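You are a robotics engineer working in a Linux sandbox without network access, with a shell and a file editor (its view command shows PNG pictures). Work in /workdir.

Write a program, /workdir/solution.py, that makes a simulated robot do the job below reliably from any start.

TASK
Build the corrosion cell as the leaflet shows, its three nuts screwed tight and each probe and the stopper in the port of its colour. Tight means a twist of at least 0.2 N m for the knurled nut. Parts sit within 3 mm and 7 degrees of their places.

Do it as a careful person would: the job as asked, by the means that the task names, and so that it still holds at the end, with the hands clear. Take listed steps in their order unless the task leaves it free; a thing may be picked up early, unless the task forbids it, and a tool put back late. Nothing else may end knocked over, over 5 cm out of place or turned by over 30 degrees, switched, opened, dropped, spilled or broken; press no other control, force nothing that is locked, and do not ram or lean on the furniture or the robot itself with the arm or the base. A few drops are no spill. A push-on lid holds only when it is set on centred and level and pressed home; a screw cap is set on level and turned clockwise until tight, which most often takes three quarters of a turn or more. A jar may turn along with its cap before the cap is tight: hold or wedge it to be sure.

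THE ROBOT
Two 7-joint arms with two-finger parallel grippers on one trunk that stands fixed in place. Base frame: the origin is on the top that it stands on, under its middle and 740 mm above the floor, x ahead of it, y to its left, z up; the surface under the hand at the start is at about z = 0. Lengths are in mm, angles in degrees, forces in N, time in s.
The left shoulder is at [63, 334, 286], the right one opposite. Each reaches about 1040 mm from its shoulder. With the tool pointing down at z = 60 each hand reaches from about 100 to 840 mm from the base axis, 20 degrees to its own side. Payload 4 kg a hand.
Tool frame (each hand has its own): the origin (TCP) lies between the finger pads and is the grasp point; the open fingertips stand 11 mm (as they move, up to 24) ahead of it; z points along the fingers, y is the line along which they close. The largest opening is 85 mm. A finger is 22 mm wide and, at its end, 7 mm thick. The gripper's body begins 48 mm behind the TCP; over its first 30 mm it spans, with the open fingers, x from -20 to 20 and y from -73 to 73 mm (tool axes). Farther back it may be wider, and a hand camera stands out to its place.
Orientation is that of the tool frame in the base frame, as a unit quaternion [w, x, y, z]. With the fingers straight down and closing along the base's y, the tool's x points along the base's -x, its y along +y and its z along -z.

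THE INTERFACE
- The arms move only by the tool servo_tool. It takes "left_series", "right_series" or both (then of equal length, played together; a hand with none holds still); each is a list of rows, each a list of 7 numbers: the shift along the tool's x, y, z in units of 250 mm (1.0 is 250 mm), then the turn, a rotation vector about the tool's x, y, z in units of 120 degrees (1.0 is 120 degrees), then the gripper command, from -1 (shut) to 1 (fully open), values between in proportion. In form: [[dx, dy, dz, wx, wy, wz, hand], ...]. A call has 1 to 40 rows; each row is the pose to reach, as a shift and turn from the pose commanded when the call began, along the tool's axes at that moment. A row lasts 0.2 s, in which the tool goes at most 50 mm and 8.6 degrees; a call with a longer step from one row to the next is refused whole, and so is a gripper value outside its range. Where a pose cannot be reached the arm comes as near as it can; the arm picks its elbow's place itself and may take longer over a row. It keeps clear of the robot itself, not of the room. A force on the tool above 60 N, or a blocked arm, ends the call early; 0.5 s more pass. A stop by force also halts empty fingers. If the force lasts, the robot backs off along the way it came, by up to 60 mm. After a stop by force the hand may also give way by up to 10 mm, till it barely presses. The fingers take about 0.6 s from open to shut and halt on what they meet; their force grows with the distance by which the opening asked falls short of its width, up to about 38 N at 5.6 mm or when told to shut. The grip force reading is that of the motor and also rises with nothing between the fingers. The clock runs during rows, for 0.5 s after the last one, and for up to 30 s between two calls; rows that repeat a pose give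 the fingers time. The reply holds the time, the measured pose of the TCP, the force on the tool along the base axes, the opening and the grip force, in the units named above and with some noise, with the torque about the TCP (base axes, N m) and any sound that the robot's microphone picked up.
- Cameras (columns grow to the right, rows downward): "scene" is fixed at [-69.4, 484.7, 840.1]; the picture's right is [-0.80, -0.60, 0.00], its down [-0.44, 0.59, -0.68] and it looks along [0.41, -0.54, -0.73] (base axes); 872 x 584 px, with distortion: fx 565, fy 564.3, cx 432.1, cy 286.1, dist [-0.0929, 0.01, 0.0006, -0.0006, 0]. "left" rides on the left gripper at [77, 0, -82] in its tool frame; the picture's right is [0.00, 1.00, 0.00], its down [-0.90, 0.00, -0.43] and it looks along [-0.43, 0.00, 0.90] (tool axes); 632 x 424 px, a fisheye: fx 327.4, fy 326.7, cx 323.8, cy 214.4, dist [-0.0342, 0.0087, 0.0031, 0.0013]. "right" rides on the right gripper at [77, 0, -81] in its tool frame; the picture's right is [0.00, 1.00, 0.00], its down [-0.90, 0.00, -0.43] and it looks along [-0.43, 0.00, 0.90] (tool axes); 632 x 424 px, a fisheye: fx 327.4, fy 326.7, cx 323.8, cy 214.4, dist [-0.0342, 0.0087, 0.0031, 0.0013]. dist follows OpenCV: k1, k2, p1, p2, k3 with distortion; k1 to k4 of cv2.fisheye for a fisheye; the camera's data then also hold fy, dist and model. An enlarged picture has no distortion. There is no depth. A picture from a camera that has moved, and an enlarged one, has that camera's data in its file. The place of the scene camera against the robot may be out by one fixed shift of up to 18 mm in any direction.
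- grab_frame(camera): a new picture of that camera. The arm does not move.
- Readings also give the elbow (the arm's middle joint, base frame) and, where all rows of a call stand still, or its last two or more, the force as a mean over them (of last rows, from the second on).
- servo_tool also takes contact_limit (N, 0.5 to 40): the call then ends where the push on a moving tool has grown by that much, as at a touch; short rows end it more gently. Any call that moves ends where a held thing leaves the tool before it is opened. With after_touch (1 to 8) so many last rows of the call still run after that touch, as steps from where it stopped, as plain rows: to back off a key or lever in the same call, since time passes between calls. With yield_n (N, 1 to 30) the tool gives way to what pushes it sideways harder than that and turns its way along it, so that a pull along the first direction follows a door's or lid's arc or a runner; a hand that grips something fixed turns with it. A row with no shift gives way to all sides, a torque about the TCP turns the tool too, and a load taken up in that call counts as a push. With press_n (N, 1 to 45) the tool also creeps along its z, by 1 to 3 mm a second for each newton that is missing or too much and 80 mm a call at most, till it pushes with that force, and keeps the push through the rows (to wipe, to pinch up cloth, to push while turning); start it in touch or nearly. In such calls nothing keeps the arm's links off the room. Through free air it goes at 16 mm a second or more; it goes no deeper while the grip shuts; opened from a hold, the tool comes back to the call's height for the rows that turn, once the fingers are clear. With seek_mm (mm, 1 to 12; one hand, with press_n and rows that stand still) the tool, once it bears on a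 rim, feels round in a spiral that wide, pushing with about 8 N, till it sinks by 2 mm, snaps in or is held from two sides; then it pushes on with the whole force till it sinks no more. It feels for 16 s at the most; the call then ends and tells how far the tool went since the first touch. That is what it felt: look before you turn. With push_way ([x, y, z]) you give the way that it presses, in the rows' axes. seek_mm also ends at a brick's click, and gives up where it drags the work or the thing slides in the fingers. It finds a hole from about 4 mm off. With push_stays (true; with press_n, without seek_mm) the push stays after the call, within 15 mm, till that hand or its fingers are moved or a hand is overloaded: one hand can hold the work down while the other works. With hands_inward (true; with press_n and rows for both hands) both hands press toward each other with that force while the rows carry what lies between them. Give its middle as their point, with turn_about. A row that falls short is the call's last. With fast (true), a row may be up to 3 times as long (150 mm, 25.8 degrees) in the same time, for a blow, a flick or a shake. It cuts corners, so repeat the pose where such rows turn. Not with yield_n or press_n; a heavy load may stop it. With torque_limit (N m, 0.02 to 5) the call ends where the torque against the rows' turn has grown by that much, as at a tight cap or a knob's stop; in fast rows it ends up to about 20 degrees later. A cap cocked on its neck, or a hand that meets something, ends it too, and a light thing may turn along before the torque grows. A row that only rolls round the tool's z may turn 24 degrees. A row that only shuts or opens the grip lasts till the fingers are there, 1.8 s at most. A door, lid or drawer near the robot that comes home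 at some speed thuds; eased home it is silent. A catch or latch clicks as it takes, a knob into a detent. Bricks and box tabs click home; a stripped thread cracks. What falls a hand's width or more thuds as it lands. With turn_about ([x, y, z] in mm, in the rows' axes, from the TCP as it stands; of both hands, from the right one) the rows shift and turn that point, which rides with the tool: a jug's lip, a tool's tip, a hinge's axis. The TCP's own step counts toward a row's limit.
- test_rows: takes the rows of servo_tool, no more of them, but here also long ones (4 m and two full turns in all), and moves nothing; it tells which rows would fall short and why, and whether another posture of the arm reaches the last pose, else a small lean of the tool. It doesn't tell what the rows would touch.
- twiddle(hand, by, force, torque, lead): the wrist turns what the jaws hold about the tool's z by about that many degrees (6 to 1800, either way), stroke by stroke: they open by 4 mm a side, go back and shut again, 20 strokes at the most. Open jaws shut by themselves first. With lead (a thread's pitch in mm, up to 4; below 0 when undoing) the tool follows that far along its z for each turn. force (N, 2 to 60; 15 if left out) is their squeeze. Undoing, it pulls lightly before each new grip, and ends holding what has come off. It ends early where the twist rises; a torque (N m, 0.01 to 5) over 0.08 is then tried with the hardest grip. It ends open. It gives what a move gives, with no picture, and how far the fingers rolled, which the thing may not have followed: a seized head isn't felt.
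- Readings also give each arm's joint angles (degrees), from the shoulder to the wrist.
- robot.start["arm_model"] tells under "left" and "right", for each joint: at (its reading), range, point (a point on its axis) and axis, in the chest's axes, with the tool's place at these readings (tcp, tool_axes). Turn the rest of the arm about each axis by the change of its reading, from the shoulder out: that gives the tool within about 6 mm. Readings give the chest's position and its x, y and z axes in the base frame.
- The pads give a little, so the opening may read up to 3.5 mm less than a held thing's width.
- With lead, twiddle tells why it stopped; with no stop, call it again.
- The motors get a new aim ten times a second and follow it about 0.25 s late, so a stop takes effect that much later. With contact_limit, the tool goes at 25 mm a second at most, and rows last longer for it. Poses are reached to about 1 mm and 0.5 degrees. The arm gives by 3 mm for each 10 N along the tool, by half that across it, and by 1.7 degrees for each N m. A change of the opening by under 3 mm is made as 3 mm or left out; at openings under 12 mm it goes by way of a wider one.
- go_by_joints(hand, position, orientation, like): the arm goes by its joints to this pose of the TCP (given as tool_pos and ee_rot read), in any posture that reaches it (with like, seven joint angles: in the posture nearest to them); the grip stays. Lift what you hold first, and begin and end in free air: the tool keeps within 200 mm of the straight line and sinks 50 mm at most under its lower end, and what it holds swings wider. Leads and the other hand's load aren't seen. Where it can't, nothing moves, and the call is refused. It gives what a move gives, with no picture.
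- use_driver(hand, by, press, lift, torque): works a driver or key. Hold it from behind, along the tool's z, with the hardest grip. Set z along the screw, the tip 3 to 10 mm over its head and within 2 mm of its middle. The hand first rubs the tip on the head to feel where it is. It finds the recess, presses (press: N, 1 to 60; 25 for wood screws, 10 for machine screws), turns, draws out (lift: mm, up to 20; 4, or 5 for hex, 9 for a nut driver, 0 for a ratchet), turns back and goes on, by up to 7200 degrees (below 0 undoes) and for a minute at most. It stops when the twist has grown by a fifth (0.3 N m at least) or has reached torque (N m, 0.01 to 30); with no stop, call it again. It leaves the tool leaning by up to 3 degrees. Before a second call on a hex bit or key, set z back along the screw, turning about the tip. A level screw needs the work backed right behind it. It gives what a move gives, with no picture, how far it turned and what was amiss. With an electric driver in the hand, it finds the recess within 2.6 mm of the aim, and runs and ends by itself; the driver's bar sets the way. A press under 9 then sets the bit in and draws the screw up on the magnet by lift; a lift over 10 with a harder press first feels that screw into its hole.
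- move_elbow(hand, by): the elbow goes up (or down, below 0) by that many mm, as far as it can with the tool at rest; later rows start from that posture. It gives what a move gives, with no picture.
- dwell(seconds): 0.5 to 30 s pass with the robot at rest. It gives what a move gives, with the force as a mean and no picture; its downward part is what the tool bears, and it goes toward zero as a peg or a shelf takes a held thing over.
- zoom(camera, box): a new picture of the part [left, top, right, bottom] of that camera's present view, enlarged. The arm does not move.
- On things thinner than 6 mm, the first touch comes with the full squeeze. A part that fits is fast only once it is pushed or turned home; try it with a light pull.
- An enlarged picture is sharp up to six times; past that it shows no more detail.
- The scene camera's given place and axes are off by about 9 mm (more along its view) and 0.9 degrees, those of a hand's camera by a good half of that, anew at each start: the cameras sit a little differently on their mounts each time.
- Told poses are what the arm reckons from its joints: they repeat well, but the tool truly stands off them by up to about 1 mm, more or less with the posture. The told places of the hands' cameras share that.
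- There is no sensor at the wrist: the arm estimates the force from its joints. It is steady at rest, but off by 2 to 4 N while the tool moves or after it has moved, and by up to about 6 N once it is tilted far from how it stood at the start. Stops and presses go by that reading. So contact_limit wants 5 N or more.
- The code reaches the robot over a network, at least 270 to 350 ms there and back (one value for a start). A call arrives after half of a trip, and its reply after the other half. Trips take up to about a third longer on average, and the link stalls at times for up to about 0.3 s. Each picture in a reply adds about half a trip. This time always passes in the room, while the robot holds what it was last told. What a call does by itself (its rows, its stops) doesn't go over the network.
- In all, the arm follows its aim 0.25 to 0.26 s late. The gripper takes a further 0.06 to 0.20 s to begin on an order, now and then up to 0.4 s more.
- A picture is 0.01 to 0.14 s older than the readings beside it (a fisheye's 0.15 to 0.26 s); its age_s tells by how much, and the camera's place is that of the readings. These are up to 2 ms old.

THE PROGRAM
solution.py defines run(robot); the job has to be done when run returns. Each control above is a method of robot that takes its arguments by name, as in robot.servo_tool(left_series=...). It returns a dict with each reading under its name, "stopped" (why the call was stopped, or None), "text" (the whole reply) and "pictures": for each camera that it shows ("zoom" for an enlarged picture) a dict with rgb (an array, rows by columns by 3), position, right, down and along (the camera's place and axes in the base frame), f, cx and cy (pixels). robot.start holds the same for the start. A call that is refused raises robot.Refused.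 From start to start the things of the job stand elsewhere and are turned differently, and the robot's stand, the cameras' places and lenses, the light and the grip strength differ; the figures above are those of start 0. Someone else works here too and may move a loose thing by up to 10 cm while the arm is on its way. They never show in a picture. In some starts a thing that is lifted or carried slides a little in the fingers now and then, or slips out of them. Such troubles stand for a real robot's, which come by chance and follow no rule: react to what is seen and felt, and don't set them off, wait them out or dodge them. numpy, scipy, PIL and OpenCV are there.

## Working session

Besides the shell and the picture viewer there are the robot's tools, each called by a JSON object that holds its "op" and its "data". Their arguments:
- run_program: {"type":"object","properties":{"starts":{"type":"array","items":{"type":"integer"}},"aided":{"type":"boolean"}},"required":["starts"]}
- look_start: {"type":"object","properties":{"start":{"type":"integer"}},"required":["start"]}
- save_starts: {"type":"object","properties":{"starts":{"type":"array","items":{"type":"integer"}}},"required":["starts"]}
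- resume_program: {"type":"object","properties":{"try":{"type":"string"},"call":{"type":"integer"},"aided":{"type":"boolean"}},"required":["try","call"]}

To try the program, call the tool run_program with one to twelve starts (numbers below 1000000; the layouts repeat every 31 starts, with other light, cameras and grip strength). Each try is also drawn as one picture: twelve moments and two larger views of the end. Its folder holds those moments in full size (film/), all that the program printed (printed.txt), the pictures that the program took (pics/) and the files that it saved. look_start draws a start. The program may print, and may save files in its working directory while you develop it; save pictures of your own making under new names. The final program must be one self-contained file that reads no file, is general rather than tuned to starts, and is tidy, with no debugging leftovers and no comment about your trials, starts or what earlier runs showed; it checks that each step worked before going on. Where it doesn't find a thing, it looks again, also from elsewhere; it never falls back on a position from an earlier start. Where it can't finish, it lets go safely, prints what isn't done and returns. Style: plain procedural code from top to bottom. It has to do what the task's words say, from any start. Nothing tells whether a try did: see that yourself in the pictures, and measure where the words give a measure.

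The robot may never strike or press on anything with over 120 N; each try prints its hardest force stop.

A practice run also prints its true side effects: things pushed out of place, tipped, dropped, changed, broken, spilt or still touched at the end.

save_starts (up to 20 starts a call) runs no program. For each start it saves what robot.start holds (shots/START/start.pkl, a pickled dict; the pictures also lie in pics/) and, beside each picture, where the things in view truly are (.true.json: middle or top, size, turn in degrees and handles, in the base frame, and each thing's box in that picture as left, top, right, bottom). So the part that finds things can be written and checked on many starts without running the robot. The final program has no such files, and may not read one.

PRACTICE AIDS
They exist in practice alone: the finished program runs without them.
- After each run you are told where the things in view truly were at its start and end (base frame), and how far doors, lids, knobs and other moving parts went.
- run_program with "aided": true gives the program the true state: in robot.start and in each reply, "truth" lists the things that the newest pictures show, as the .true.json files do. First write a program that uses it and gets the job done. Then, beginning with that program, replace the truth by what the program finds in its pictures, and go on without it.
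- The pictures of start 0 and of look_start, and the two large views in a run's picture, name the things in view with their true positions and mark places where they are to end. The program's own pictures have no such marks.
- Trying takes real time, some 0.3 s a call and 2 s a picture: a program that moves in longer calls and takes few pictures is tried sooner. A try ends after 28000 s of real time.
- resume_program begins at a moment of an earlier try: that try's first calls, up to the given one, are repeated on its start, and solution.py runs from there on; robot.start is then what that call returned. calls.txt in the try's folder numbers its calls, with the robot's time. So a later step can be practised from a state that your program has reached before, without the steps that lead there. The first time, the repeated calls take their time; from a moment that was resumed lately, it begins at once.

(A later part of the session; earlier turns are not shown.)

```bash
cd /workdir && cat src/p2_plan* src/p3_camera*
```

```text
# ---------------------------------------------------------------- choosing grips that reach and touch nothing

def beads(points, radius=0.0):
    points = np.asarray(points, float)
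    return np.column_stack([points, np.full(len(points), radius)])


def body(thing):
    """A thing's upper surface, as beads: rows of x, y, z and radius."""
    if thing.kind == "base":
        side = np.linspace(-PLATE_HALF, PLATE_HALF, 15)
        studs = [STUD_RADIUS * spoke(a) + z * UP for a in STUD_BEARINGS for z in np.arange(STUD_TOP - 3, 14, -6)]
        parts = [beads(grid(side, side, [PLATE_TOP])), beads(circle(58.5, 22, 60), 3), beads(studs, 3)]
    elif thing.kind == "holder":
        x, y = HOLDER_HALF
        parts = [beads(grid(np.linspace(-x, x, 21), np.linspace(-y, y, 15), [HOLDER_TOP])),
                 beads(grid(np.linspace(-x, x, 15), [-y, y], [20, 40, 60, 80])),
                 beads(grid([-x, x], np.linspace(-y, y, 11), [20, 40, 60, 80])),
                 beads(grid(np.linspace(-x, x, 21), [-y - 4, y + 4], [4]))]
    elif thing.kind == "leaflet":
        panel = grid(np.linspace(-LEAFLET_HALF, LEAFLET_HALF, 29), np.linspace(0, LEAFLET_DEPTH, 23), [0])
        parts = [beads(panel + np.outer(panel[:, 1], UP) * LEAFLET_TOP / LEAFLET_DEPTH, 6)]
    elif thing.kind == "lid":
        rim = lid_rim(LID_THICKNESS, 60)
        parts = [beads(rim), beads(rim * [0.6, 0.6, 1]), beads(circle(BOSS_RADIUS, SHAPES["lid"].height, 12))]
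    else:
        shape = SHAPES[thing.kind]
        top = shape.height + (8 if thing.kind == "probe" else 0)
        parts = [beads(circle(shape.radius, z, int(shape.radius) + 4)) for z in np.arange(top, 0, -20)]
    rows = np.vstack(parts)
    return np.column_stack([on(thing, rows[:, :3]), rows[:, 3]])


def robot_body():
    """The trunk between the arms, and the arms' own columns."""
    pole = np.linspace([0, 0, 105], [-180, 0, 800], 50)
    plate = grid(np.linspace(-118, 76, 21), np.linspace(-32, 32, 7), [88, 112])
    parts = [beads(pole, 21), beads(plate, 3), beads(grid([0], [0], np.arange(0, 70, 10)), 54)]
    for x, y, z in SHOULDER.values():
        parts += [beads(grid([x], [y], np.arange(0, z, 15)), 51), beads([[x, y, z]], 76)]
    return np.vstack(parts)


def obstacles(without=()):
    return np.vstack([robot_body()] + [body(thing) for name, thing in state.things.items() if name not in without])


def hand_boxes(width):
    """The hand in its own frame, as the low and high corners of boxes."""
    half, tip = width / 2, fingertip(width)
    span = 64 + width / 8
    return np.array([
        [[-11, half, tip - 45], [11, half + 13, tip]],
        [[-11, -half - 13, tip - 45], [11, -half, tip]],
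        [[-19, 0.7 * half, -60], [19, half + 33, tip - 41]],
        [[-19, -half - 33, -60], [19, -0.7 * half, tip - 41]],
        [[-20, -span, -100], [20, span, -55]],
        [[-38, -42, -330], [38, 42, -82]],
        [[-54, -20, -118], [-30, 20, -82]],
        [[30, -16, -125], [104, 16, -78]],
        [[30, -50, -165], [82, 50, -138]],
    ], float)


def room(boxes, p, R, rows):
    """The least distance from boxes that ride on the tool to these beads, up to 40 mm."""
    local = (rows[:, :3] - p) @ R
    low, high = boxes[:, 0].min(0), boxes[:, 1].max(0)
    near = (np.abs(local - (low + high) / 2) < (high - low) / 2 + rows[:, 3:] + 40).all(1)
    outside = np.maximum(np.maximum(boxes[:, :1] - local[near], local[near] - boxes[:, 1:]), 0)
    return (np.linalg.norm(outside, axis=2) - rows[near, 3]).min(initial=40.0)


def clearance(p, R, width, way, rows):
    """The least distance from the hand to these beads as it comes down, and then along way to the pose."""
    boxes = hand_boxes(width)
    lowest = p[2] + np.minimum(boxes[:, 0] * R[2], boxes[:, 1] * R[2]).sum(1)
    if lowest[2:].min() < lowest[:2].min() + 15:
        return -1.0
    rows = rows[rows[:, 2] + rows[:, 3] > lowest.min() - 1]
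    offsets = [back * way for back in (0, 35, 80, HOVER)] + [HOVER * way + up * UP for up in (70, 150)]
    return min(room(boxes, p + offset, R, rows) for offset in offsets)


def strain(hand, p, R):
    """How awkward a pose is for the arm; infinite where it is out of reach."""
    distance = np.linalg.norm(wrist_of(hand, p, R))
    if not 262 < distance < 700:
        return math.inf
    swing_angle, _, _, _, roll, bend, spin = np.abs(posture(hand, p, R))
    twist = abs(twist_of(hand, p, R))
    if swing_angle > 150 or bend > 110 or twist > 165:
        return math.inf
    near_limits = 2 * max(0, spin - 140, twist - 150) + max(0, 310 - distance, distance - 630) / 5
    return (spin / 60) ** 2 + (roll / 40) ** 2 + near_limits


def pose_cost(hand, p, R, width, way, rows):
    cost = strain(hand, p, R)
    if math.isinf(cost):
        return cost
    least = clearance(p, R, width, way, rows)
    return math.inf if least < 3 else cost + 60 / least


def grip_pose(kind, at, heading, lean=0.0, side=1):
    """Where the tool stands when it holds a thing of this kind at that place."""
    shape, R = SHAPES[kind], tool_axes(heading, lean)
    gap = 3.0 if kind == "disc" and lean else shape.gap
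    rise_of_corner = 8 * math.cos(math.radians(lean)) + 11 * abs(math.sin(math.radians(lean)))
    pinch = at + side * shape.wall * R[:, 1] + (gap + rise_of_corner) * UP
    return pinch - (fingertip(shape.width) - 8) * R[:, 2], R


def way_in(kind, at, R):
    """Things on the table are approached along the fingers, everything else from straight above."""
    return -R[:, 2] if kind != "probe" and at[2] < 5 else UP


def heading_costs(hand, kind, at, headings, lean, side, spare, rows):
    rows = rows[np.hypot(*(rows[:, :2] - at[:2]).T) < 260 + 8 * abs(lean)]
    costs = []
    for heading in headings:
        p, R = grip_pose(kind, at, heading, lean, side)
        costs.append(pose_cost(hand, p, R, SHAPES[kind].width + spare, way_in(kind, at, R), rows))
    return np.array(costs)


def plan_carry(name, goal, hands, leans, shunned):
    """The cheapest way for one hand to take a thing and set it down at goal, or None."""
    thing, rows = state.things[name], obstacles([name])
    headings = np.arange(-180.0, 180.0, 10.0)
    keyed = goal.yaw is not None
    swivel = wrap(goal.yaw - yaw_of(thing)) if keyed else 0.0
    best = None
    for lean in leans:
        if best and best.cost < abs(lean) + 12:
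            break
        for hand in hands:
            for side in (1, -1) if SHAPES[thing.kind].wall else (1,):
                take = heading_costs(hand, thing.kind, thing.at, headings, lean, side, 20, rows)
                for earlier in shunned:
                    if (earlier.hand, earlier.lean) == (hand, lean):
                        take[np.abs(wrap(headings - earlier.take)) < 25] += 15
                if np.isinf(take).all():
                    continue
                leave = heading_costs(hand, thing.kind, goal.at, headings + swivel, lean, side, 12, rows)
                i = np.argmin(take + leave if keyed else take)
                j = i if keyed else np.argmin(leave)
                cost = take[i] + leave[j] + abs(lean)
                if cost < (best.cost if best else math.inf):
                    best = SimpleNamespace(hand=hand, lean=lean, side=side, take=headings[i], leave=headings[j] + swivel,
                                           goal=goal, cost=cost)
    return best


def resting_goal(name, at):
    return SimpleNamespace(at=at, yaw=None, entry=PROBES[name][1] if name in PROBES else 0.0, seat=False)


def resting_places(name):
    """Bare places on the table where a thing can be put down and taken again, the roomiest first."""
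    rows, radius = obstacles([name]), SHAPES[state.things[name].kind].radius
    rows = rows[rows[:, 2] - rows[:, 3] < 200]
    places = []
    for at in grid(np.arange(130, 521, 20), np.arange(-400, 401, 20), [0]):
        free = (np.hypot(*(rows[:, :2] - at[:2]).T) - rows[:, 3]).min() - radius
        on_table = (state.table @ [at[0], at[1], 1]).max() < -radius
        reach = [apart(at, SHOULDER[hand]) for hand in HANDS]
        if free > 15 and on_table and max(reach) < 660 and min(reach) > 200:
            places.append((min(free, 90) - 0.1 * abs(min(reach) - 400), at))
    chosen = []
    for _, at in sorted(places, key=lambda place: -place[0]):
        if all(apart(at, other) > 50 for other in chosen):
            chosen.append(at)
    return chosen[:8]


def plan_move(name, goal, shunned):
    """Plans the way to the seat; where no upright grip does it, the way to a resting place on the table."""
    thing = state.things[name]
    if thing.kind == "probe":
        return plan_carry(name, goal, HANDS, LEANS[:7], shunned)
    best = plan_carry(name, goal, HANDS, (0,), shunned)
    start, least = thing.at, best.cost if best else math.inf
    for at in resting_places(name) if least > 35 else ():
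        thing.at = at
        onward = plan_carry(name, goal, HANDS, (0,), ())
        thing.at = start
        if onward and onward.cost + 15 < least:
            first = plan_carry(name, resting_goal(name, at), HANDS, LEANS, shunned)
            if first and max(first.cost - abs(first.lean), onward.cost) + 15 < least:
                best, least = first, max(first.cost - abs(first.lean), onward.cost) + 15
        if least < 45 and not best.goal.seat:
            break
    return best


def plan_stance(name):
    """The hand, the middle heading and the sweep to either side with which a nut on its stud can be turned."""
    nut, rows = state.things[name], obstacles([name])
    headings = np.arange(-180.0, 180.0, 10.0)
    costs = {hand: heading_costs(hand, "nut", nut.at, headings, 0, 1, 16, rows) for hand in HANDS}
    options = []
    for hand in HANDS:
        for tens in (9, 7, 5, 3):
            worst = ndimage.maximum_filter1d(costs[hand], 2 * tens + 1, mode="wrap")
            options.append((worst.min() + 4 * (9 - tens), hand, headings[np.argmin(worst)], 10.0 * tens))
    cost, hand, heading, sweep = min(options)
    if math.isinf(cost):
        raise Unfinished(f"no hand can turn the {name}")
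    return SimpleNamespace(hand=hand, heading=heading, sweep=sweep)


def overflown(poses, rows):
    """At how many of these poses the tool stands over one of these beads."""
    return sum((np.hypot(*(rows[:, :2] - p[:2]).T) - rows[:, 3]).min() < 35 for p, _ in poses)


def route(hand, first, last, bow=0.0):
    """Poses from one pose to another at its height. The wrist goes straight, but for a bow and the arm's own column."""
    wrists = [wrist_of(hand, *pose) for pose in (first, last)]
    (a0, a1), (r0, r1) = [bearing(wrist) for wrist in wrists], [math.hypot(*wrist[:2]) for wrist in wrists]
    t0, t1 = [twist_of(hand, *pose) for pose in (first, last)]
    lean0, lean1 = [turn(UP, -heading_of(R)) @ R for _, R in (first, last)]
    span, poses = (a1 - a0) / 180, [first]
    for s in np.linspace(0.125, 1, 8):
        chord = max(np.sinc(span), 0.0) / (np.sinc(span * (1 - s)) * (1 - s) / r0 + np.sinc(span * s) * s / r1)
        radius = r1 if s == 1 else max(chord + bow * math.sin(math.pi * s), min(r0, r1, 230))
        azimuth = a0 + s * (a1 - a0)
        R = turn(UP, azimuth + t0 + s * (t1 - t0)) @ turn(rotvec(lean1 @ lean0.T), s) @ lean0
        p = level_with(SHOULDER[hand] + radius * spoke(azimuth) + WRIST_TO_TCP * R[:, 2], first[0][2])
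        poses += steps(poses[-1], within_reach(hand, p, R), 36)
    return poses[1:]
# ---------------------------------------------------------------- the hand cameras

def mount(view, correction):
    """Sets a view's camera pose from the tool's pose and a correction of the mount (a shift and a turn)."""
    view.eye = view.p + view.R @ (CAMERA_PLACE + correction[:3])
    view.axes = view.R @ turn(correction[3:6], 1) @ CAMERA_AXES


def make_view(hand, picture, p, width):
    axes = Rotation.from_matrix(np.array([picture["right"], picture["down"], picture["along"]]).T).as_matrix()
    view = SimpleNamespace(hand=hand, picture=picture, p=np.array(p, float), R=axes @ CAMERA_AXES.T, width=width)
    view.rgb = cv2.GaussianBlur(picture["rgb"].astype(np.float32), (0, 0), 0.7)
    mount(view, state.mounts[hand])
    return view


def look(hand):
    ask("dwell", seconds=0.5)
    picture = ask("grab_frame", camera=hand)["pictures"][hand]
    return make_view(hand, picture, tool_pose(hand)[0], opening(hand))


def project(view, points):
    """Pixels of points in the base frame, by the fisheye model."""
    picture, v = view.picture, (points - view.eye) @ view.axes
    r = np.maximum(np.hypot(v[..., 0], v[..., 1]), 1e-9)
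    angle = np.arctan2(r, v[..., 2])
    scale = angle * np.polyval([*picture["dist"][::-1], 1.0], angle ** 2) / r
    return v[..., :2] * scale[..., None] * [picture["f"], picture["fy"]] + [picture["cx"] - 0.5, picture["cy"] - 0.5]


def sample(image, pixels):
    """Values of an image at a two-dimensional array of pixels."""
    return cv2.remap(image, pixels.astype(np.float32), None, cv2.INTER_LINEAR, borderMode=cv2.BORDER_REPLICATE)


def in_frame(view, pixels):
    rows, columns = view.rgb.shape[:2]
    middle = np.array([columns, rows]) / 2
    return (np.abs(pixels - middle) < middle - 4).all(-1) & (np.linalg.norm(pixels - middle, axis=-1) < 1.03 * view.picture["f"])


def solids(thing):
    """The opaque convex pieces of a thing, each as its corners."""
    if thing.kind == "base":
        pieces = [grid([-PLATE_HALF, PLATE_HALF], [-PLATE_HALF, PLATE_HALF], [0, PLATE_TOP])]
        pieces += [STUD_RADIUS * spoke(a) + drum(3.5, PLATE_TOP, STUD_TOP, 6) for a in STUD_BEARINGS]
    elif thing.kind == "holder":
        pieces = [grid(*np.outer(HOLDER_HALF, [-1, 1]), [0, HOLDER_TOP])]
    elif thing.kind == "leaflet":
        ends = [-LEAFLET_HALF, LEAFLET_HALF]
        pieces = [np.vstack([grid(ends, [0], [0]), grid(ends, [LEAFLET_DEPTH], [0, LEAFLET_TOP])])]
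    elif thing.kind == "lid":
        pieces = [np.vstack([lid_rim(z, 24) for z in (0, LID_THICKNESS)]), drum(BOSS_RADIUS, LID_THICKNESS, SHAPES["lid"].height, 12)]
    else:
        pieces = [] if thing.kind == "tube" else [drum(SHAPES[thing.kind].radius + 0.5, 0, SHAPES[thing.kind].height, 12)]
    return [on(thing, piece) for piece in pieces]


def hand_solids(view):
    margin = 1.5 if state.calibrated[view.hand] else 9.0
    return [view.p + grid(*zip(low - margin, high + margin)) @ view.R.T for low, high in hand_boxes(view.width)[:5]]


def robot_solids():
    pieces = [drum(48, 0, 60, 10), grid([-118, 74], [-30, 30], [85, 110]),
              np.vstack([circle(19, 105, 8), circle(19, 800, 8) - [180, 0, 0]])]
    return pieces + [drum(50, 0, 335, 10) + shoulder * [1, 1, 0] for shoulder in SHOULDER.values()]


def hidden(points, eye, pieces):
    """Which points lie behind one of these convex pieces, seen from the eye."""
    result = np.zeros(len(points), bool)
    rays = eye - points
    lengths = np.linalg.norm(rays, axis=1)
    for corners in pieces:
        middle = corners.mean(0)
        off_ray = np.linalg.norm(np.cross(eye - middle, rays), axis=1) / lengths
        near = np.flatnonzero(~result & (off_ray < np.linalg.norm(corners - middle, axis=1).max()))
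        if len(near):
            planes = np.unique(ConvexHull(corners).equations.round(6), axis=0)
            rate = rays[near] @ planes[:, :3].T + 1e-12
            crossing = -(points[near] @ planes[:, :3].T + planes[:, 3]) / rate
            enters = np.maximum(np.where(rate < 0, crossing, -np.inf).max(1), 1.5 / lengths[near])
            result[near] = enters < np.minimum(np.where(rate > 0, crossing, np.inf).min(1), 1.0)
    return result


def known_solids(without):
    return [piece for name, thing in state.things.items() if name != without for piece in solids(thing)]


def visible(view, points, without=None):
    """Which points a view shows, with the hand, the robot and all known things but one in the way."""
    pieces = hand_solids(view) + robot_solids() + known_solids(without)
    return in_frame(view, project(view, points)) & ~hidden(points, view.eye, pieces)


# ---------------------------------------------------------------- fitting a thing's edges to a picture

def ring_edge(radius, z, middle=(0.0, 0.0, 0.0)):
    """Edges are rows of a point and the edge's direction there."""
    count = int(np.clip(3 * radius, 16, 90))
    angles = np.arange(count) * 360.0 / count
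    return np.hstack([radius * spoke(angles) + z * UP + middle, spoke(angles + 90)])


def line_edge(a, b, count):
    a, b = np.asarray(a, float), np.asarray(b, float)
    return np.hstack([a + np.outer((np.arange(count) + 0.5) / count, b - a), np.tile((b - a) / np.linalg.norm(b - a), (count, 1))])


def loop_edge(corners, count):
    return np.vstack([line_edge(a, b, count) for a, b in zip(corners, np.roll(corners, -1, axis=0))])


def facing(edge, eye):
    """The part of an anticlockwise level outline whose wall is turned to the eye."""
    return edge[(np.cross(edge[:, 3:], UP) * (eye - edge[:, :3])).sum(1) > 0]


def flank_edges(radius, low, high, eye):
    """The two lines along which an upright cylinder curves out of sight."""
    distance = math.hypot(eye[0], eye[1])
    if distance < 1.3 * radius:
        return []
    feet = radius * spoke(bearing(eye) + np.array([-1, 1]) * math.degrees(math.acos(radius / distance)))
    return [line_edge(foot + low * UP, foot + high * UP, int(np.clip((high - low) / 3, 3, 14))) for foot in feet]


def outline(thing, eye):
    """The edges that a thing shows to an eye, both in the thing's own frame."""
    square = np.array([[-1, -1, 0], [1, -1, 0], [1, 1, 0], [-1, 1, 0]], float)
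    if thing.kind == "base":
        rim = loop_edge(square * PLATE_HALF, 30)
        edges = [rim + [0, 0, PLATE_TOP, 0, 0, 0], facing(rim, eye), ring_edge(RING_RADIUS, RING_TOP)]
    elif thing.kind == "holder":
        edges = [loop_edge(square * [*HOLDER_HALF, 0] + HOLDER_TOP * UP, 25)]
    elif thing.kind == "leaflet":
        edges = [loop_edge(np.array([[-LEAFLET_HALF, 0, 0], [LEAFLET_HALF, 0, 0], [LEAFLET_HALF, LEAFLET_DEPTH, LEAFLET_TOP],
                                     [-LEAFLET_HALF, LEAFLET_DEPTH, LEAFLET_TOP]]), 40)]
    elif thing.kind == "lid":
        radius = SHAPES["lid"].radius
        half = math.sqrt(radius ** 2 - LID_FLAT ** 2)
        rim = ring_edge(radius, LID_THICKNESS)
        rim = np.vstack([rim[rim[:, 1] > -LID_FLAT], line_edge([-half, -LID_FLAT, LID_THICKNESS], [half, -LID_FLAT, LID_THICKNESS], 18)])
        edges = [rim, ring_edge(PAINT_RADIUS, SHAPES["lid"].height)]
        edges += [ring_edge(PAINT_RADIUS, LID_THICKNESS, PORT_RADIUS * spoke(port)) for _, _, port in PROBES.values() if port]
        edges += [ring_edge(STUD_HOLE, LID_THICKNESS, STUD_RADIUS * spoke(stud)) for stud in STUD_BEARINGS]
        edges = [edge + [0, 0, PAINT_RISE, 0, 0, 0] for edge in edges]
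    elif thing.kind == "tube":
        outer, height = SHAPES["tube"].radius, SHAPES["tube"].height
        edges = [ring_edge(radius, z) for radius in (outer, TUBE_BORE) for z in (0, height)] + flank_edges(outer, 0, height, eye)
    else:
        radius, height = SHAPES[thing.kind].radius, SHAPES[thing.kind].height
        low = NUT_HUB if thing.kind == "nut" else height - 9 if thing.in_port else 0.0
        edges = [ring_edge(radius, height)] + flank_edges(radius, low, height, eye)
        edges += [] if thing.in_port else [facing(ring_edge(radius, low), eye)]
        edges += [ring_edge(BORES[thing.kind], height)] if thing.kind in BORES else []
    return np.vstack(edges)


def edge_profiles(view, points, directions, reach):
    """Across each edge point, the picture's change of colour per pixel, in half-pixel steps out to reach."""
    pixels = project(view, points)
    along = project(view, points + 0.5 * directions) - pixels
    along /= np.maximum(np.linalg.norm(along, axis=1, keepdims=True), 1e-9)
    across = along[:, ::-1] * [1, -1]
    steps = np.arange(-2 * reach - 1, 2 * reach + 2) / 2
    places = pixels[:, None] + steps[:, None] * across[:, None]
    colours = sum(sample(view.rgb, places + k * along[:, None]) for k in (-1.5, 0, 1.5)) / 3
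    change = np.linalg.norm(colours[:, 2:] - colours[:, :-2], axis=2)
    return pixels, across, ndimage.gaussian_filter1d(change, 1.0, axis=1)


def sureness(change):
    return change ** 2 / (change ** 2 + 5.0 ** 2)


def find_edges(view, points, directions):
    """The picture's edge next to each edge point: its pixel, its normal and how sure it is."""
    pixels, across, change = edge_profiles(view, points, directions, 3)
    before, here, after = change[:, :-2], change[:, 1:-1], change[:, 2:]
    steps = np.arange(-5, 6) / 2
    merit = np.where((here > before) & (here >= after), here / (1 + (steps / 1.5) ** 2), 0)
    best = np.arange(len(points)), merit.argmax(1)
    bend = np.minimum(before[best] - 2 * here[best] + after[best], -1e-6)
    offset = steps[best[1]] + np.clip(0.25 * (before[best] - after[best]) / bend, -0.25, 0.25)
    return pixels + offset[:, None] * across, across, sureness(here[best]) * (merit[best] > 0)


def nudged(thing, freedoms, amounts, pivot):
    """A copy of a thing, shifted and turned about the pivot by these amounts of its freedoms."""
    twist = amounts @ np.array([freedom.way for freedom in freedoms])
    R, result = turn(twist[3:], 1), copy_of(thing)
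    result.at, result.axes = pivot + R @ (thing.at - pivot) + twist[:3], R @ thing.axes
    return result


def shift(way, search, spread=50.0):
    """A freedom of a fit: how far to search along it, and how far the thing is expected to stray."""
    return SimpleNamespace(way=np.r_[way, 0, 0, 0], search=search, spread=spread)


def swivel(axis, search, spread=50.0):
    return SimpleNamespace(way=np.r_[0, 0, 0, axis], search=search, spread=spread)


def seen_edges(thing, view):
    """The edges of a thing that a view can show, in the thing's frame, and their share of all its edges."""
    edges = outline(thing, thing.axes.T @ (view.eye - thing.at))
    points = on(thing, edges[:, :3])
    shown = visible(view, points, thing.name)
    if thing.kind in ("base", "lid"):
        shown &= ~hidden(points, view.eye, solids(thing)[1:])
    return edges[shown], shown.mean()


def fit_edges(thing, views, freedoms, pivot=None):
    """Moves a copy of a thing along its freedoms until its edges lie on those in the pictures.

    The copy's support is the share of its visible edges that the pictures bear out.
    """
    pivot = thing.at if pivot is None else pivot
    seen = [(view, *seen_edges(thing, view)) for view in views]
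    seen = [(view, edges) for view, edges, share in seen if share > 0.15]
    amounts, unit = np.zeros(len(freedoms)), np.eye(len(freedoms))
    if not seen:
        return SimpleNamespace(**{**vars(thing), "support": 0.0})

    def pixels_at(trial):
        moved = nudged(thing, freedoms, trial, pivot)
        return np.vstack([project(view, on(moved, edges[:, :3])) for view, edges in seen])

    def slopes_at(trial, across):
        return np.stack([((pixels_at(trial + 0.1 * e) - pixels_at(trial)) * across).sum(1) * 10 for e in unit], 1)

    def gather(function, trial, *extra):
        moved = nudged(thing, freedoms, trial, pivot)
        found = [function(view, on(moved, edges[:, :3]), edges[:, 3:] @ moved.axes.T, *extra) for view, edges in seen]
        return [np.concatenate(column) for column in zip(*found)]

    search, spread = np.array([[freedom.search, freedom.spread] for freedom in freedoms], float).T
    slopes = slopes_at(amounts, gather(edge_profiles, amounts, 1)[1])
    reach = int(min((np.abs(slopes) @ search).max(), 60)) + 2
    change = gather(edge_profiles, amounts, reach)[2]
    merit = np.sqrt(np.maximum(change - ndimage.uniform_filter1d(change, 21, axis=1), 0).clip(0, 25))
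    counts = np.clip(np.ceil(search * np.abs(slopes).max(0)), 0, (12, 12, 12, 8, 4, 2, 2)[np.count_nonzero(search)]).astype(int)
    merit = ndimage.gaussian_filter1d(merit, max(0.5, (search * np.abs(slopes).max(0) / np.maximum(counts, 1)).max()), axis=1)
    trials = np.stack(np.meshgrid(*[np.arange(-n, n + 1) * s / max(n, 1) for s, n in zip(search, counts)]), -1).reshape(-1, len(freedoms))
    columns = np.rint(2 * (trials @ slopes.T + reach)).astype(int).clip(0, 4 * reach)
    scores = merit[np.arange(len(merit)), columns].mean(1)
    amounts = trials[np.argmax(scores * np.exp(-0.02 * ((trials / spread) ** 2).sum(1)))]
    for _ in range(4):
        found, across, sure = gather(find_edges, amounts)
        for _ in range(2):
            miss, slopes = ((found - pixels_at(amounts)) * across).sum(1), slopes_at(amounts, across)
            weights = sure / (1 + (miss / 0.6) ** 2) * 40 / len(miss)
            normal = slopes.T @ (weights[:, None] * slopes) + np.diag(spread ** -2)
            amounts = amounts + np.linalg.solve(normal, slopes.T @ (weights * miss) - amounts / spread ** 2)
    result = nudged(thing, freedoms, amounts, pivot)
    result.support = float((sure * (np.abs(miss) < 1.0)).mean())
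    return result


def sliding(thing, search, search_turn=4.0):
    """The freedoms of a thing that stands level."""
    keyed = thing.kind in ("base", "lid", "holder", "leaflet")
    return [shift([1, 0, 0], search), shift([0, 1, 0], search)] + [swivel(UP, search_turn, search_turn + 1)] * keyed


def fit_mount(hand, views):
    """Finds how the camera truly sits on a hand, from its views of the base, and tells whether they agree."""
    base = state.things["base"]
    freedoms, spread = sliding(base, 0), np.array([6, 6, 6, 0.6, 0.6, 0.6])
    fits = [fit_edges(fit_edges(base, [view], sliding(base, 20) + [shift(UP, 0, 8)]), [view],
                      sliding(base, 3, 1) + [shift(UP, 6, 8)]) for view in views]
    pairs = [(view, fit) for view, fit in zip(views, fits) if fit.support > 0.4]
    if len(pairs) < 4:
        return False
    x = np.r_[state.mounts[hand], 0, 0, 0]
    for _ in range(3):
        matches = []
        for view, fit in pairs:
            edges = seen_edges(fit, view)[0]
            matches.append((view, edges[:, :3], *find_edges(view, on(fit, edges[:, :3]), edges[:, 3:] @ fit.axes.T)))

        def misses(trial):
            moved, rows = nudged(base, freedoms, trial[6:], base.at), [trial[:6] / spread]
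            for view, points, found, across, sure in matches:
                mount(view, trial[:6])
                rows.append(sure * ((found - project(view, on(moved, points))) * across).sum(1))
            return np.concatenate(rows)

        x = least_squares(misses, least_squares(misses, x, loss="soft_l1").x, loss="cauchy", f_scale=0.6).x
        miss = np.median(np.abs(misses(x)))
        pairs = [(view, nudged(base, freedoms, x[6:], base.at)) for view, _ in pairs]
    if miss > 0.6:
        return False
    state.mounts[hand], state.calibrated[hand], state.things["base"] = x[:6], True, pairs[0][1]
    note("mount", hand, miss, len(pairs), x)
    return True
```

```bash
cd /workdir && cat src/p4_find*
```

```text
# ---------------------------------------------------------------- finding things by their colours

def tones(view):
    """The picture as log brightness and two log colour ratios, each against the table's."""
    if not hasattr(view, "tones"):
        rgb = cv2.GaussianBlur(view.rgb, (0, 0), 0.8) + 1
        raw = np.log(np.dstack([rgb.mean(2), rgb[..., 0] / rgb[..., 1], rgb[..., 2] / rgb[..., 1]]))
        places = grid(np.arange(60, 480, 12), np.arange(-380, 440, 12), [0])
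        places = places[visible(view, places)]
        if len(places) > 150 or view.hand not in state.table_tone:
            state.table_tone[view.hand] = np.median(sample(raw, project(view, places)[None])[0], axis=0)
        view.tones = raw - state.table_tone[view.hand]
    return view.tones


def likeness(view, colour):
    """How well each pixel matches a colour, from 0 to 1. The mirror disc has no colour of its own, only an edge."""
    tone = tones(view)
    if colour == "edge":
        slope = np.hypot(*np.gradient(tone[..., 0]))
        return slope ** 2 / (slope ** 2 + 0.02 ** 2)
    middle, spread = np.array(COLOURS[colour], np.float32)
    return np.exp(-0.5 * (((tone - middle) / spread) ** 2).sum(2))


def band(inner, outer, z):
    return np.vstack([circle(radius, z, int(3 * radius) + 6) for radius in np.linspace(inner, outer, 4)])


def template(thing):
    """Where a thing shows a colour (weight above 0) and where it does not: a list of colour, level points, weight."""
    kind = thing.kind
    side = np.linspace(-1, 1, 30)
    plate, rim = grid(side, side, [0]), np.vstack([grid(side, [-1, 1], [0]), grid([-1, 1], side, [0])])
    if kind == "base":
        word = grid(np.arange(-24, 25, 2), [-76, -74, -72], [PLATE_TOP])
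        return [("plate", 80 * plate + PLATE_TOP * UP, 0.7), ("plate", 96 * rim + PLATE_TOP * UP, -0.7),
                ("plate", word, -0.15), ("brass", circle(23, RING_TOP, 60), 0.5)]
    if kind == "holder":
        top = np.array([*HOLDER_HALF, 0])
        return [("grey", 0.9 * top * plate + HOLDER_TOP * UP, 0.6), ("grey", (top + 25) * rim + HOLDER_TOP * UP, -0.6),
                ("edge", top * rim + HOLDER_TOP * UP, 0.8), ("edge", (top - 9) * rim + HOLDER_TOP * UP, -0.8)]
    if kind == "leaflet":
        slope, across = np.array([0, LEAFLET_DEPTH / LEAFLET_TOP, 1]), grid(np.arange(-200, 201, 5), [0], [0])
        beside = grid([-240, -230, -220, 220, 230, 240], [0], [0])
        layers = [("cream", across - [0, 15, 0], -0.3), ("cream", across + (LEAFLET_TOP + 20) * slope, -0.2)]
        for z in (10, LEAFLET_TOP / 2, LEAFLET_TOP - 10):
            layers += [("cream", across + z * slope, 0.4), ("cream", beside + z * slope, -0.2)]
        return layers
    if kind == "lid":
        ports = [(paint, PORT_RADIUS * spoke(port) + band(7, 11, LID_THICKNESS), 0.1) for paint, _, port in PROBES.values() if port]
        return ports + [("white", band(52, 64, LID_THICKNESS), 0.6), ("white", band(92, 100, LID_THICKNESS), -0.6)]
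    if kind == "tube":
        return [("teal", band(48, 56, 40), 1.2), ("teal", band(85, 100, 40), -0.6), ("teal", band(2, 20, 40), -0.6)]
    shape = SHAPES[kind]
    colour = PROBES[thing.name][0] if kind == "probe" else {"disc": "edge", "cap": "orange", "nut": "brass"}[kind]
    if kind == "disc":
        return [(colour, circle(shape.radius, shape.height, 60), 1.3), (colour, band(2, 13, shape.height), -1.0),
                (colour, band(30, 38, shape.height), -0.5)]
    return [(colour, band(BORES.get(kind, 2) + 2, shape.radius - 2, shape.height), 1.0),
            (colour, band(shape.radius + 9, shape.radius + 16, shape.height), -1.0)]


def colour_map(views, colour, z):
    """A plan of the level z: how well each cell matches the colour in the views that show it."""
    cells = grid(MAP_X, MAP_Y, [z]).reshape(len(MAP_X), len(MAP_Y), 3)
    total, weight = np.zeros((2, len(MAP_X), len(MAP_Y)), np.float32)
    for view in views:
        coarse = cells[1::3, 1::3].reshape(-1, 3)
        shown = visible(view, coarse) * (400 / np.linalg.norm(coarse - view.eye, axis=1)) ** 3
        shown = cv2.resize(shown.reshape(cells[1::3, 1::3].shape[:2]), total.shape[::-1])
        total += shown * sample(likeness(view, colour), project(view, cells))
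        weight += shown
    return total / (weight + 0.1)


def candidates(name, views, level=0.0):
    """The free places at a level at which the views, laid over each other, look most like that thing."""
    thing = new_thing(name, level * UP)
    layers, maps = template(thing), {}
    for colour, points, _ in layers:
        if (colour, points[0, 2]) not in maps:
            maps[colour, points[0, 2]] = colour_map(views, colour, level + points[0, 2])
    yaws = {"base": np.arange(0, 360, 6), "lid": np.arange(0, 360, 10), "holder": np.arange(0, 180, 5),
            "leaflet": np.arange(-160, -19, 4)}.get(thing.kind, [0])
    scores = np.zeros((len(yaws), len(MAP_X), len(MAP_Y)), np.float32)
    for score, yaw in zip(scores, yaws):
        for colour, points, weight in layers:
            cells = np.rint((points @ turn(UP, yaw).T)[:, :2] / MAP_STEP).astype(int)
            reach = np.abs(cells).max()
            kernel = np.zeros((2 * reach + 1, 2 * reach + 1), np.float32)
            np.add.at(kernel, tuple((cells + reach).T), weight / len(points))
            score += cv2.filter2D(maps[colour, points[0, 2]], -1, kernel, borderType=cv2.BORDER_CONSTANT)
    places, found = grid(MAP_X, MAP_Y, [level]), []
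    best = scores.max(0).ravel() * is_free(places)
    while len(found) < 4 and best.max() > max(0.15, 0.55 * found[0].score if found else 0):
        i = best.argmax()
        found.append(new_thing(name, places[i], yaws[scores.reshape(len(yaws), -1)[:, i].argmax()]))
        found[-1].score = float(best[i])
        best[np.linalg.norm(places - places[i], axis=1) < (1.8 * SHAPES[thing.kind].radius if thing.kind in SHAPES else 100)] = 0
    return found


def is_free(places):
    """Which places have the table or a known thing under them, and no known thing on them."""
    pieces, sky = known_solids(None), 1e6 * UP
    return ~hidden(places + 8 * UP, sky, pieces) & ((places[:, 2] < 3) | hidden(places - 4 * UP, sky, pieces))


def locate(name, views, levels=(0.0,)):
    """Looks all over these levels for a thing, and notes it where the views bear it out best."""
    fits = []
    for candidate in [found for level in levels for found in candidates(name, views, level)]:
        worth = [seen_edges(candidate, view)[1] / np.linalg.norm(view.eye - candidate.at) for view in views]
        nearest = [views[i] for i in np.argsort(worth)[::-1][:3]]
        fit = fit_edges(fit_edges(candidate, nearest, sliding(candidate, 10, 5)), nearest, sliding(candidate, 2, 1))
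        note("candidate", name, fit.at, yaw_of(fit), fit.score, fit.support)
        is_ring = name == "disc" and 2 < apart(fit.at, state.things["base"].at) < 12  # The empty seat looks like a disc.
        if fit.support > LEAST_SUPPORT[fit.kind] and is_free(fit.at[None])[0] and not is_ring:
            fits.append(fit)
    if fits:
        state.things[name] = max(fits, key=lambda fit: fit.score * fit.support)


def has_its_colour(thing, view):
    colour, points, _ = max(template(thing), key=lambda layer: layer[2])
    return colour == "edge" or sample(likeness(view, colour), project(view, on(thing, points))[None]).mean() > 0.1


def adopt(fit):
    """Notes a fit as the thing's place, if the pictures bear it out."""
    note("fit", fit.name, fit.at, fit.at - state.things[fit.name].at, yaw_of(fit), tilt_of(fit), fit.support)
    if fit.support < LEAST_SUPPORT[fit.kind]:
        return False
    state.things[fit.name].at, state.things[fit.name].axes = fit.at, fit.axes
    return True


def sight(name, view):
    """Measures anew where a standing thing is; tells whether it is still there."""
    thing = state.things[name]
    height = [shift(UP, 0, 1.0)] if thing.kind in ("base", "lid") else []
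    fit = fit_edges(thing, [view], sliding(thing, 8, 2) + height)
    return (thing.kind != "probe" or has_its_colour(fit, view)) and adopt(fit)


def move_cell(before):
    """Takes all that is in the cell along with the one part whose place has just been measured anew."""
    after = state.things[before.name]
    swivelled = after.axes @ before.axes.T
    for part in [state.things[name] for name in state.cell if name != before.name]:
        part.at, part.axes = after.at + swivelled @ (part.at - before.at), swivelled @ part.axes


def sight_cell(view):
    """Measures anew where the cell is, by its lid or else by its base."""
    before = copy_of(state.things["lid" if "lid" in state.cell else "base"])
    seen = sight(before.name, view)
    move_cell(before)
    return seen


def sight_height(name, view, play=0.3):
    """Measures anew how high a thing is that can only move up and down: on a stud, in a port or between the fingers."""
    thing = state.things[name]
    return adopt(fit_edges(thing, [view], [shift(UP, 12, 5.0), shift([1, 0, 0], play, play), shift([0, 1, 0], play, play)]))


def sight_held(name, view):
    """Measures anew how a thing sits between the fingers. The lid's weight can also swing it."""
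    if name != "lid":
        return sight_height(name, view)
    ahead, across = spoke(heading_of(view.R)), view.R[:, 1]
    freedoms = [shift(UP, 12, 8), shift(ahead, 0, 2), shift(across, 0, 1), swivel(across, 8, 4), swivel(ahead, 0, 2), swivel(UP, 8, 4)]
    return adopt(fit_edges(state.things[name], [view], freedoms, pivot=view.p + 20 * view.R[:, 2]))


# ---------------------------------------------------------------- surveying the table

def sweep(radius, twist=0.0):
    """Views of the whole table from high up, three from each hand."""
    views = []
    for hand in HANDS:
        for outward in (-55, -5, 40):
            if travel(hand, *around(hand, outward, radius, 420, twist, lean=-14)):
                note("survey", hand, outward)
                views.append(look(hand))
    return views


def views_over(hand, at, stations):
    """Views of a place from stations over it, each a height, a twist of the hand and a shift along the tool's x and y."""
    views, rows = [], obstacles()
    for z, twist, x, y in stations:
        R = tool_axes(bearing(at - SHOULDER[hand]) + twist)
        p, R = within_reach(hand, level_with(at + R @ [x, y, 0], z), R)
        if room(hand_boxes(85), p, R, rows) > 15 and (swing if views else travel)(hand, p, R):
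            note("cal", hand, z, twist)
            views.append(look(hand))
    return views


def calibrate(views):
    """Finds the base roughly, and then on it how both cameras sit. Adds the views taken for that."""
    stations = [(330, -90, 0, -70), (330, 0, -70, 0), (330, 90, 40, 70), (215, 120, 0, 30),
                (215, 60, -60, -30), (215, 0, 20, -30), (215, -60, -60, 30), (215, -120, 0, 0)]
    for base in candidates("base", views)[:2]:
        state.things["base"] = base
        for hand in HANDS[::-1]:
            if not state.calibrated[hand]:
                close = views_over(hand, base.at, stations)
                if not fit_mount(hand, close):
                    break
                views += close
        del state.things["base"]
    for view in views:
        mount(view, state.mounts[view.hand])
    return all(state.calibrated.values())


def levels_for(name):
    """The heights at which a thing may stand: once the work has begun, also where it can have fallen."""
    if name in PROBES:
        return [HOLDER_TOP]
    if name in FIXTURES or not state.begun:
        return [0.0]
    return [0.0, PLATE_TOP, HOLDER_TOP] + [lid.at[2] + LID_THICKNESS for lid in state.things.values() if lid.kind == "lid"]


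def locate_all(names, views):
    """Looks for those of these things that are not known; tells whether all are known then."""
    for name in names:
        if name not in state.things:
            locate(name, views, levels_for(name))
    return all(name in state.things for name in names)


def survey():
    """Finds the whole kit, looking again from elsewhere for what is missing."""
    names = [*FIXTURES, "lid", "cap", "tube", *NUTS, "disc", *PROBES]
    views = [make_view(hand, state.robot.start["pictures"][hand], tool_pose(hand)[0], opening(hand)) for hand in HANDS]
    for hand in HANDS:
        p, R = state.aim[hand]
        move(hand, level_with(p, max(p[2], 400)), step=40)
    for radius, twist in SWEEPS:
        views += sweep(radius, twist)
        if (all(state.calibrated.values()) or calibrate(views)) and locate_all(names, views):
            feet = [rows[rows[:, 2] < 25] for rows in [robot_body(), *map(body, state.things.values())]]
            state.table, state.begun = ConvexHull(np.vstack(feet)[:, :2]).equations, True
            return
    raise Unfinished("not found: " + ", ".join(name for name in names if name not in state.things))


def find_again(name, hand):
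    """Looks for a thing that is no longer where it was: first from over that place, then all over the table."""
    note("find_again", name)
    rise(hand)
    set_opening(hand, 85)
    lost, names = state.things.pop(name), [name]
    views = views_over(hand, lost.at, [(330, 0, -60, 0), (330, 70, -30, 90), (330, -70, -30, -90)])
    fit = fit_edges(lost, views, sliding(lost, 4))
    note("still there", name, fit.at, fit.support)
    if fit.support > LEAST_SUPPORT[fit.kind] + 0.1:
        state.things[name] = fit
        return
    if lost.kind == "probe" and views and not sight("holder", views[0]):
        names = ["holder", name] + [other for other in PROBES if other != name and not state.things[other].in_port]
        state.things = {other: thing for other, thing in state.things.items() if other not in names}
    for radius, twist in SWEEPS:
        if locate_all(names, views):
            return
        views += sweep(radius, twist)
    if not locate_all(names, views):
        raise Unfinished(f"the {name} is nowhere to be seen")
```

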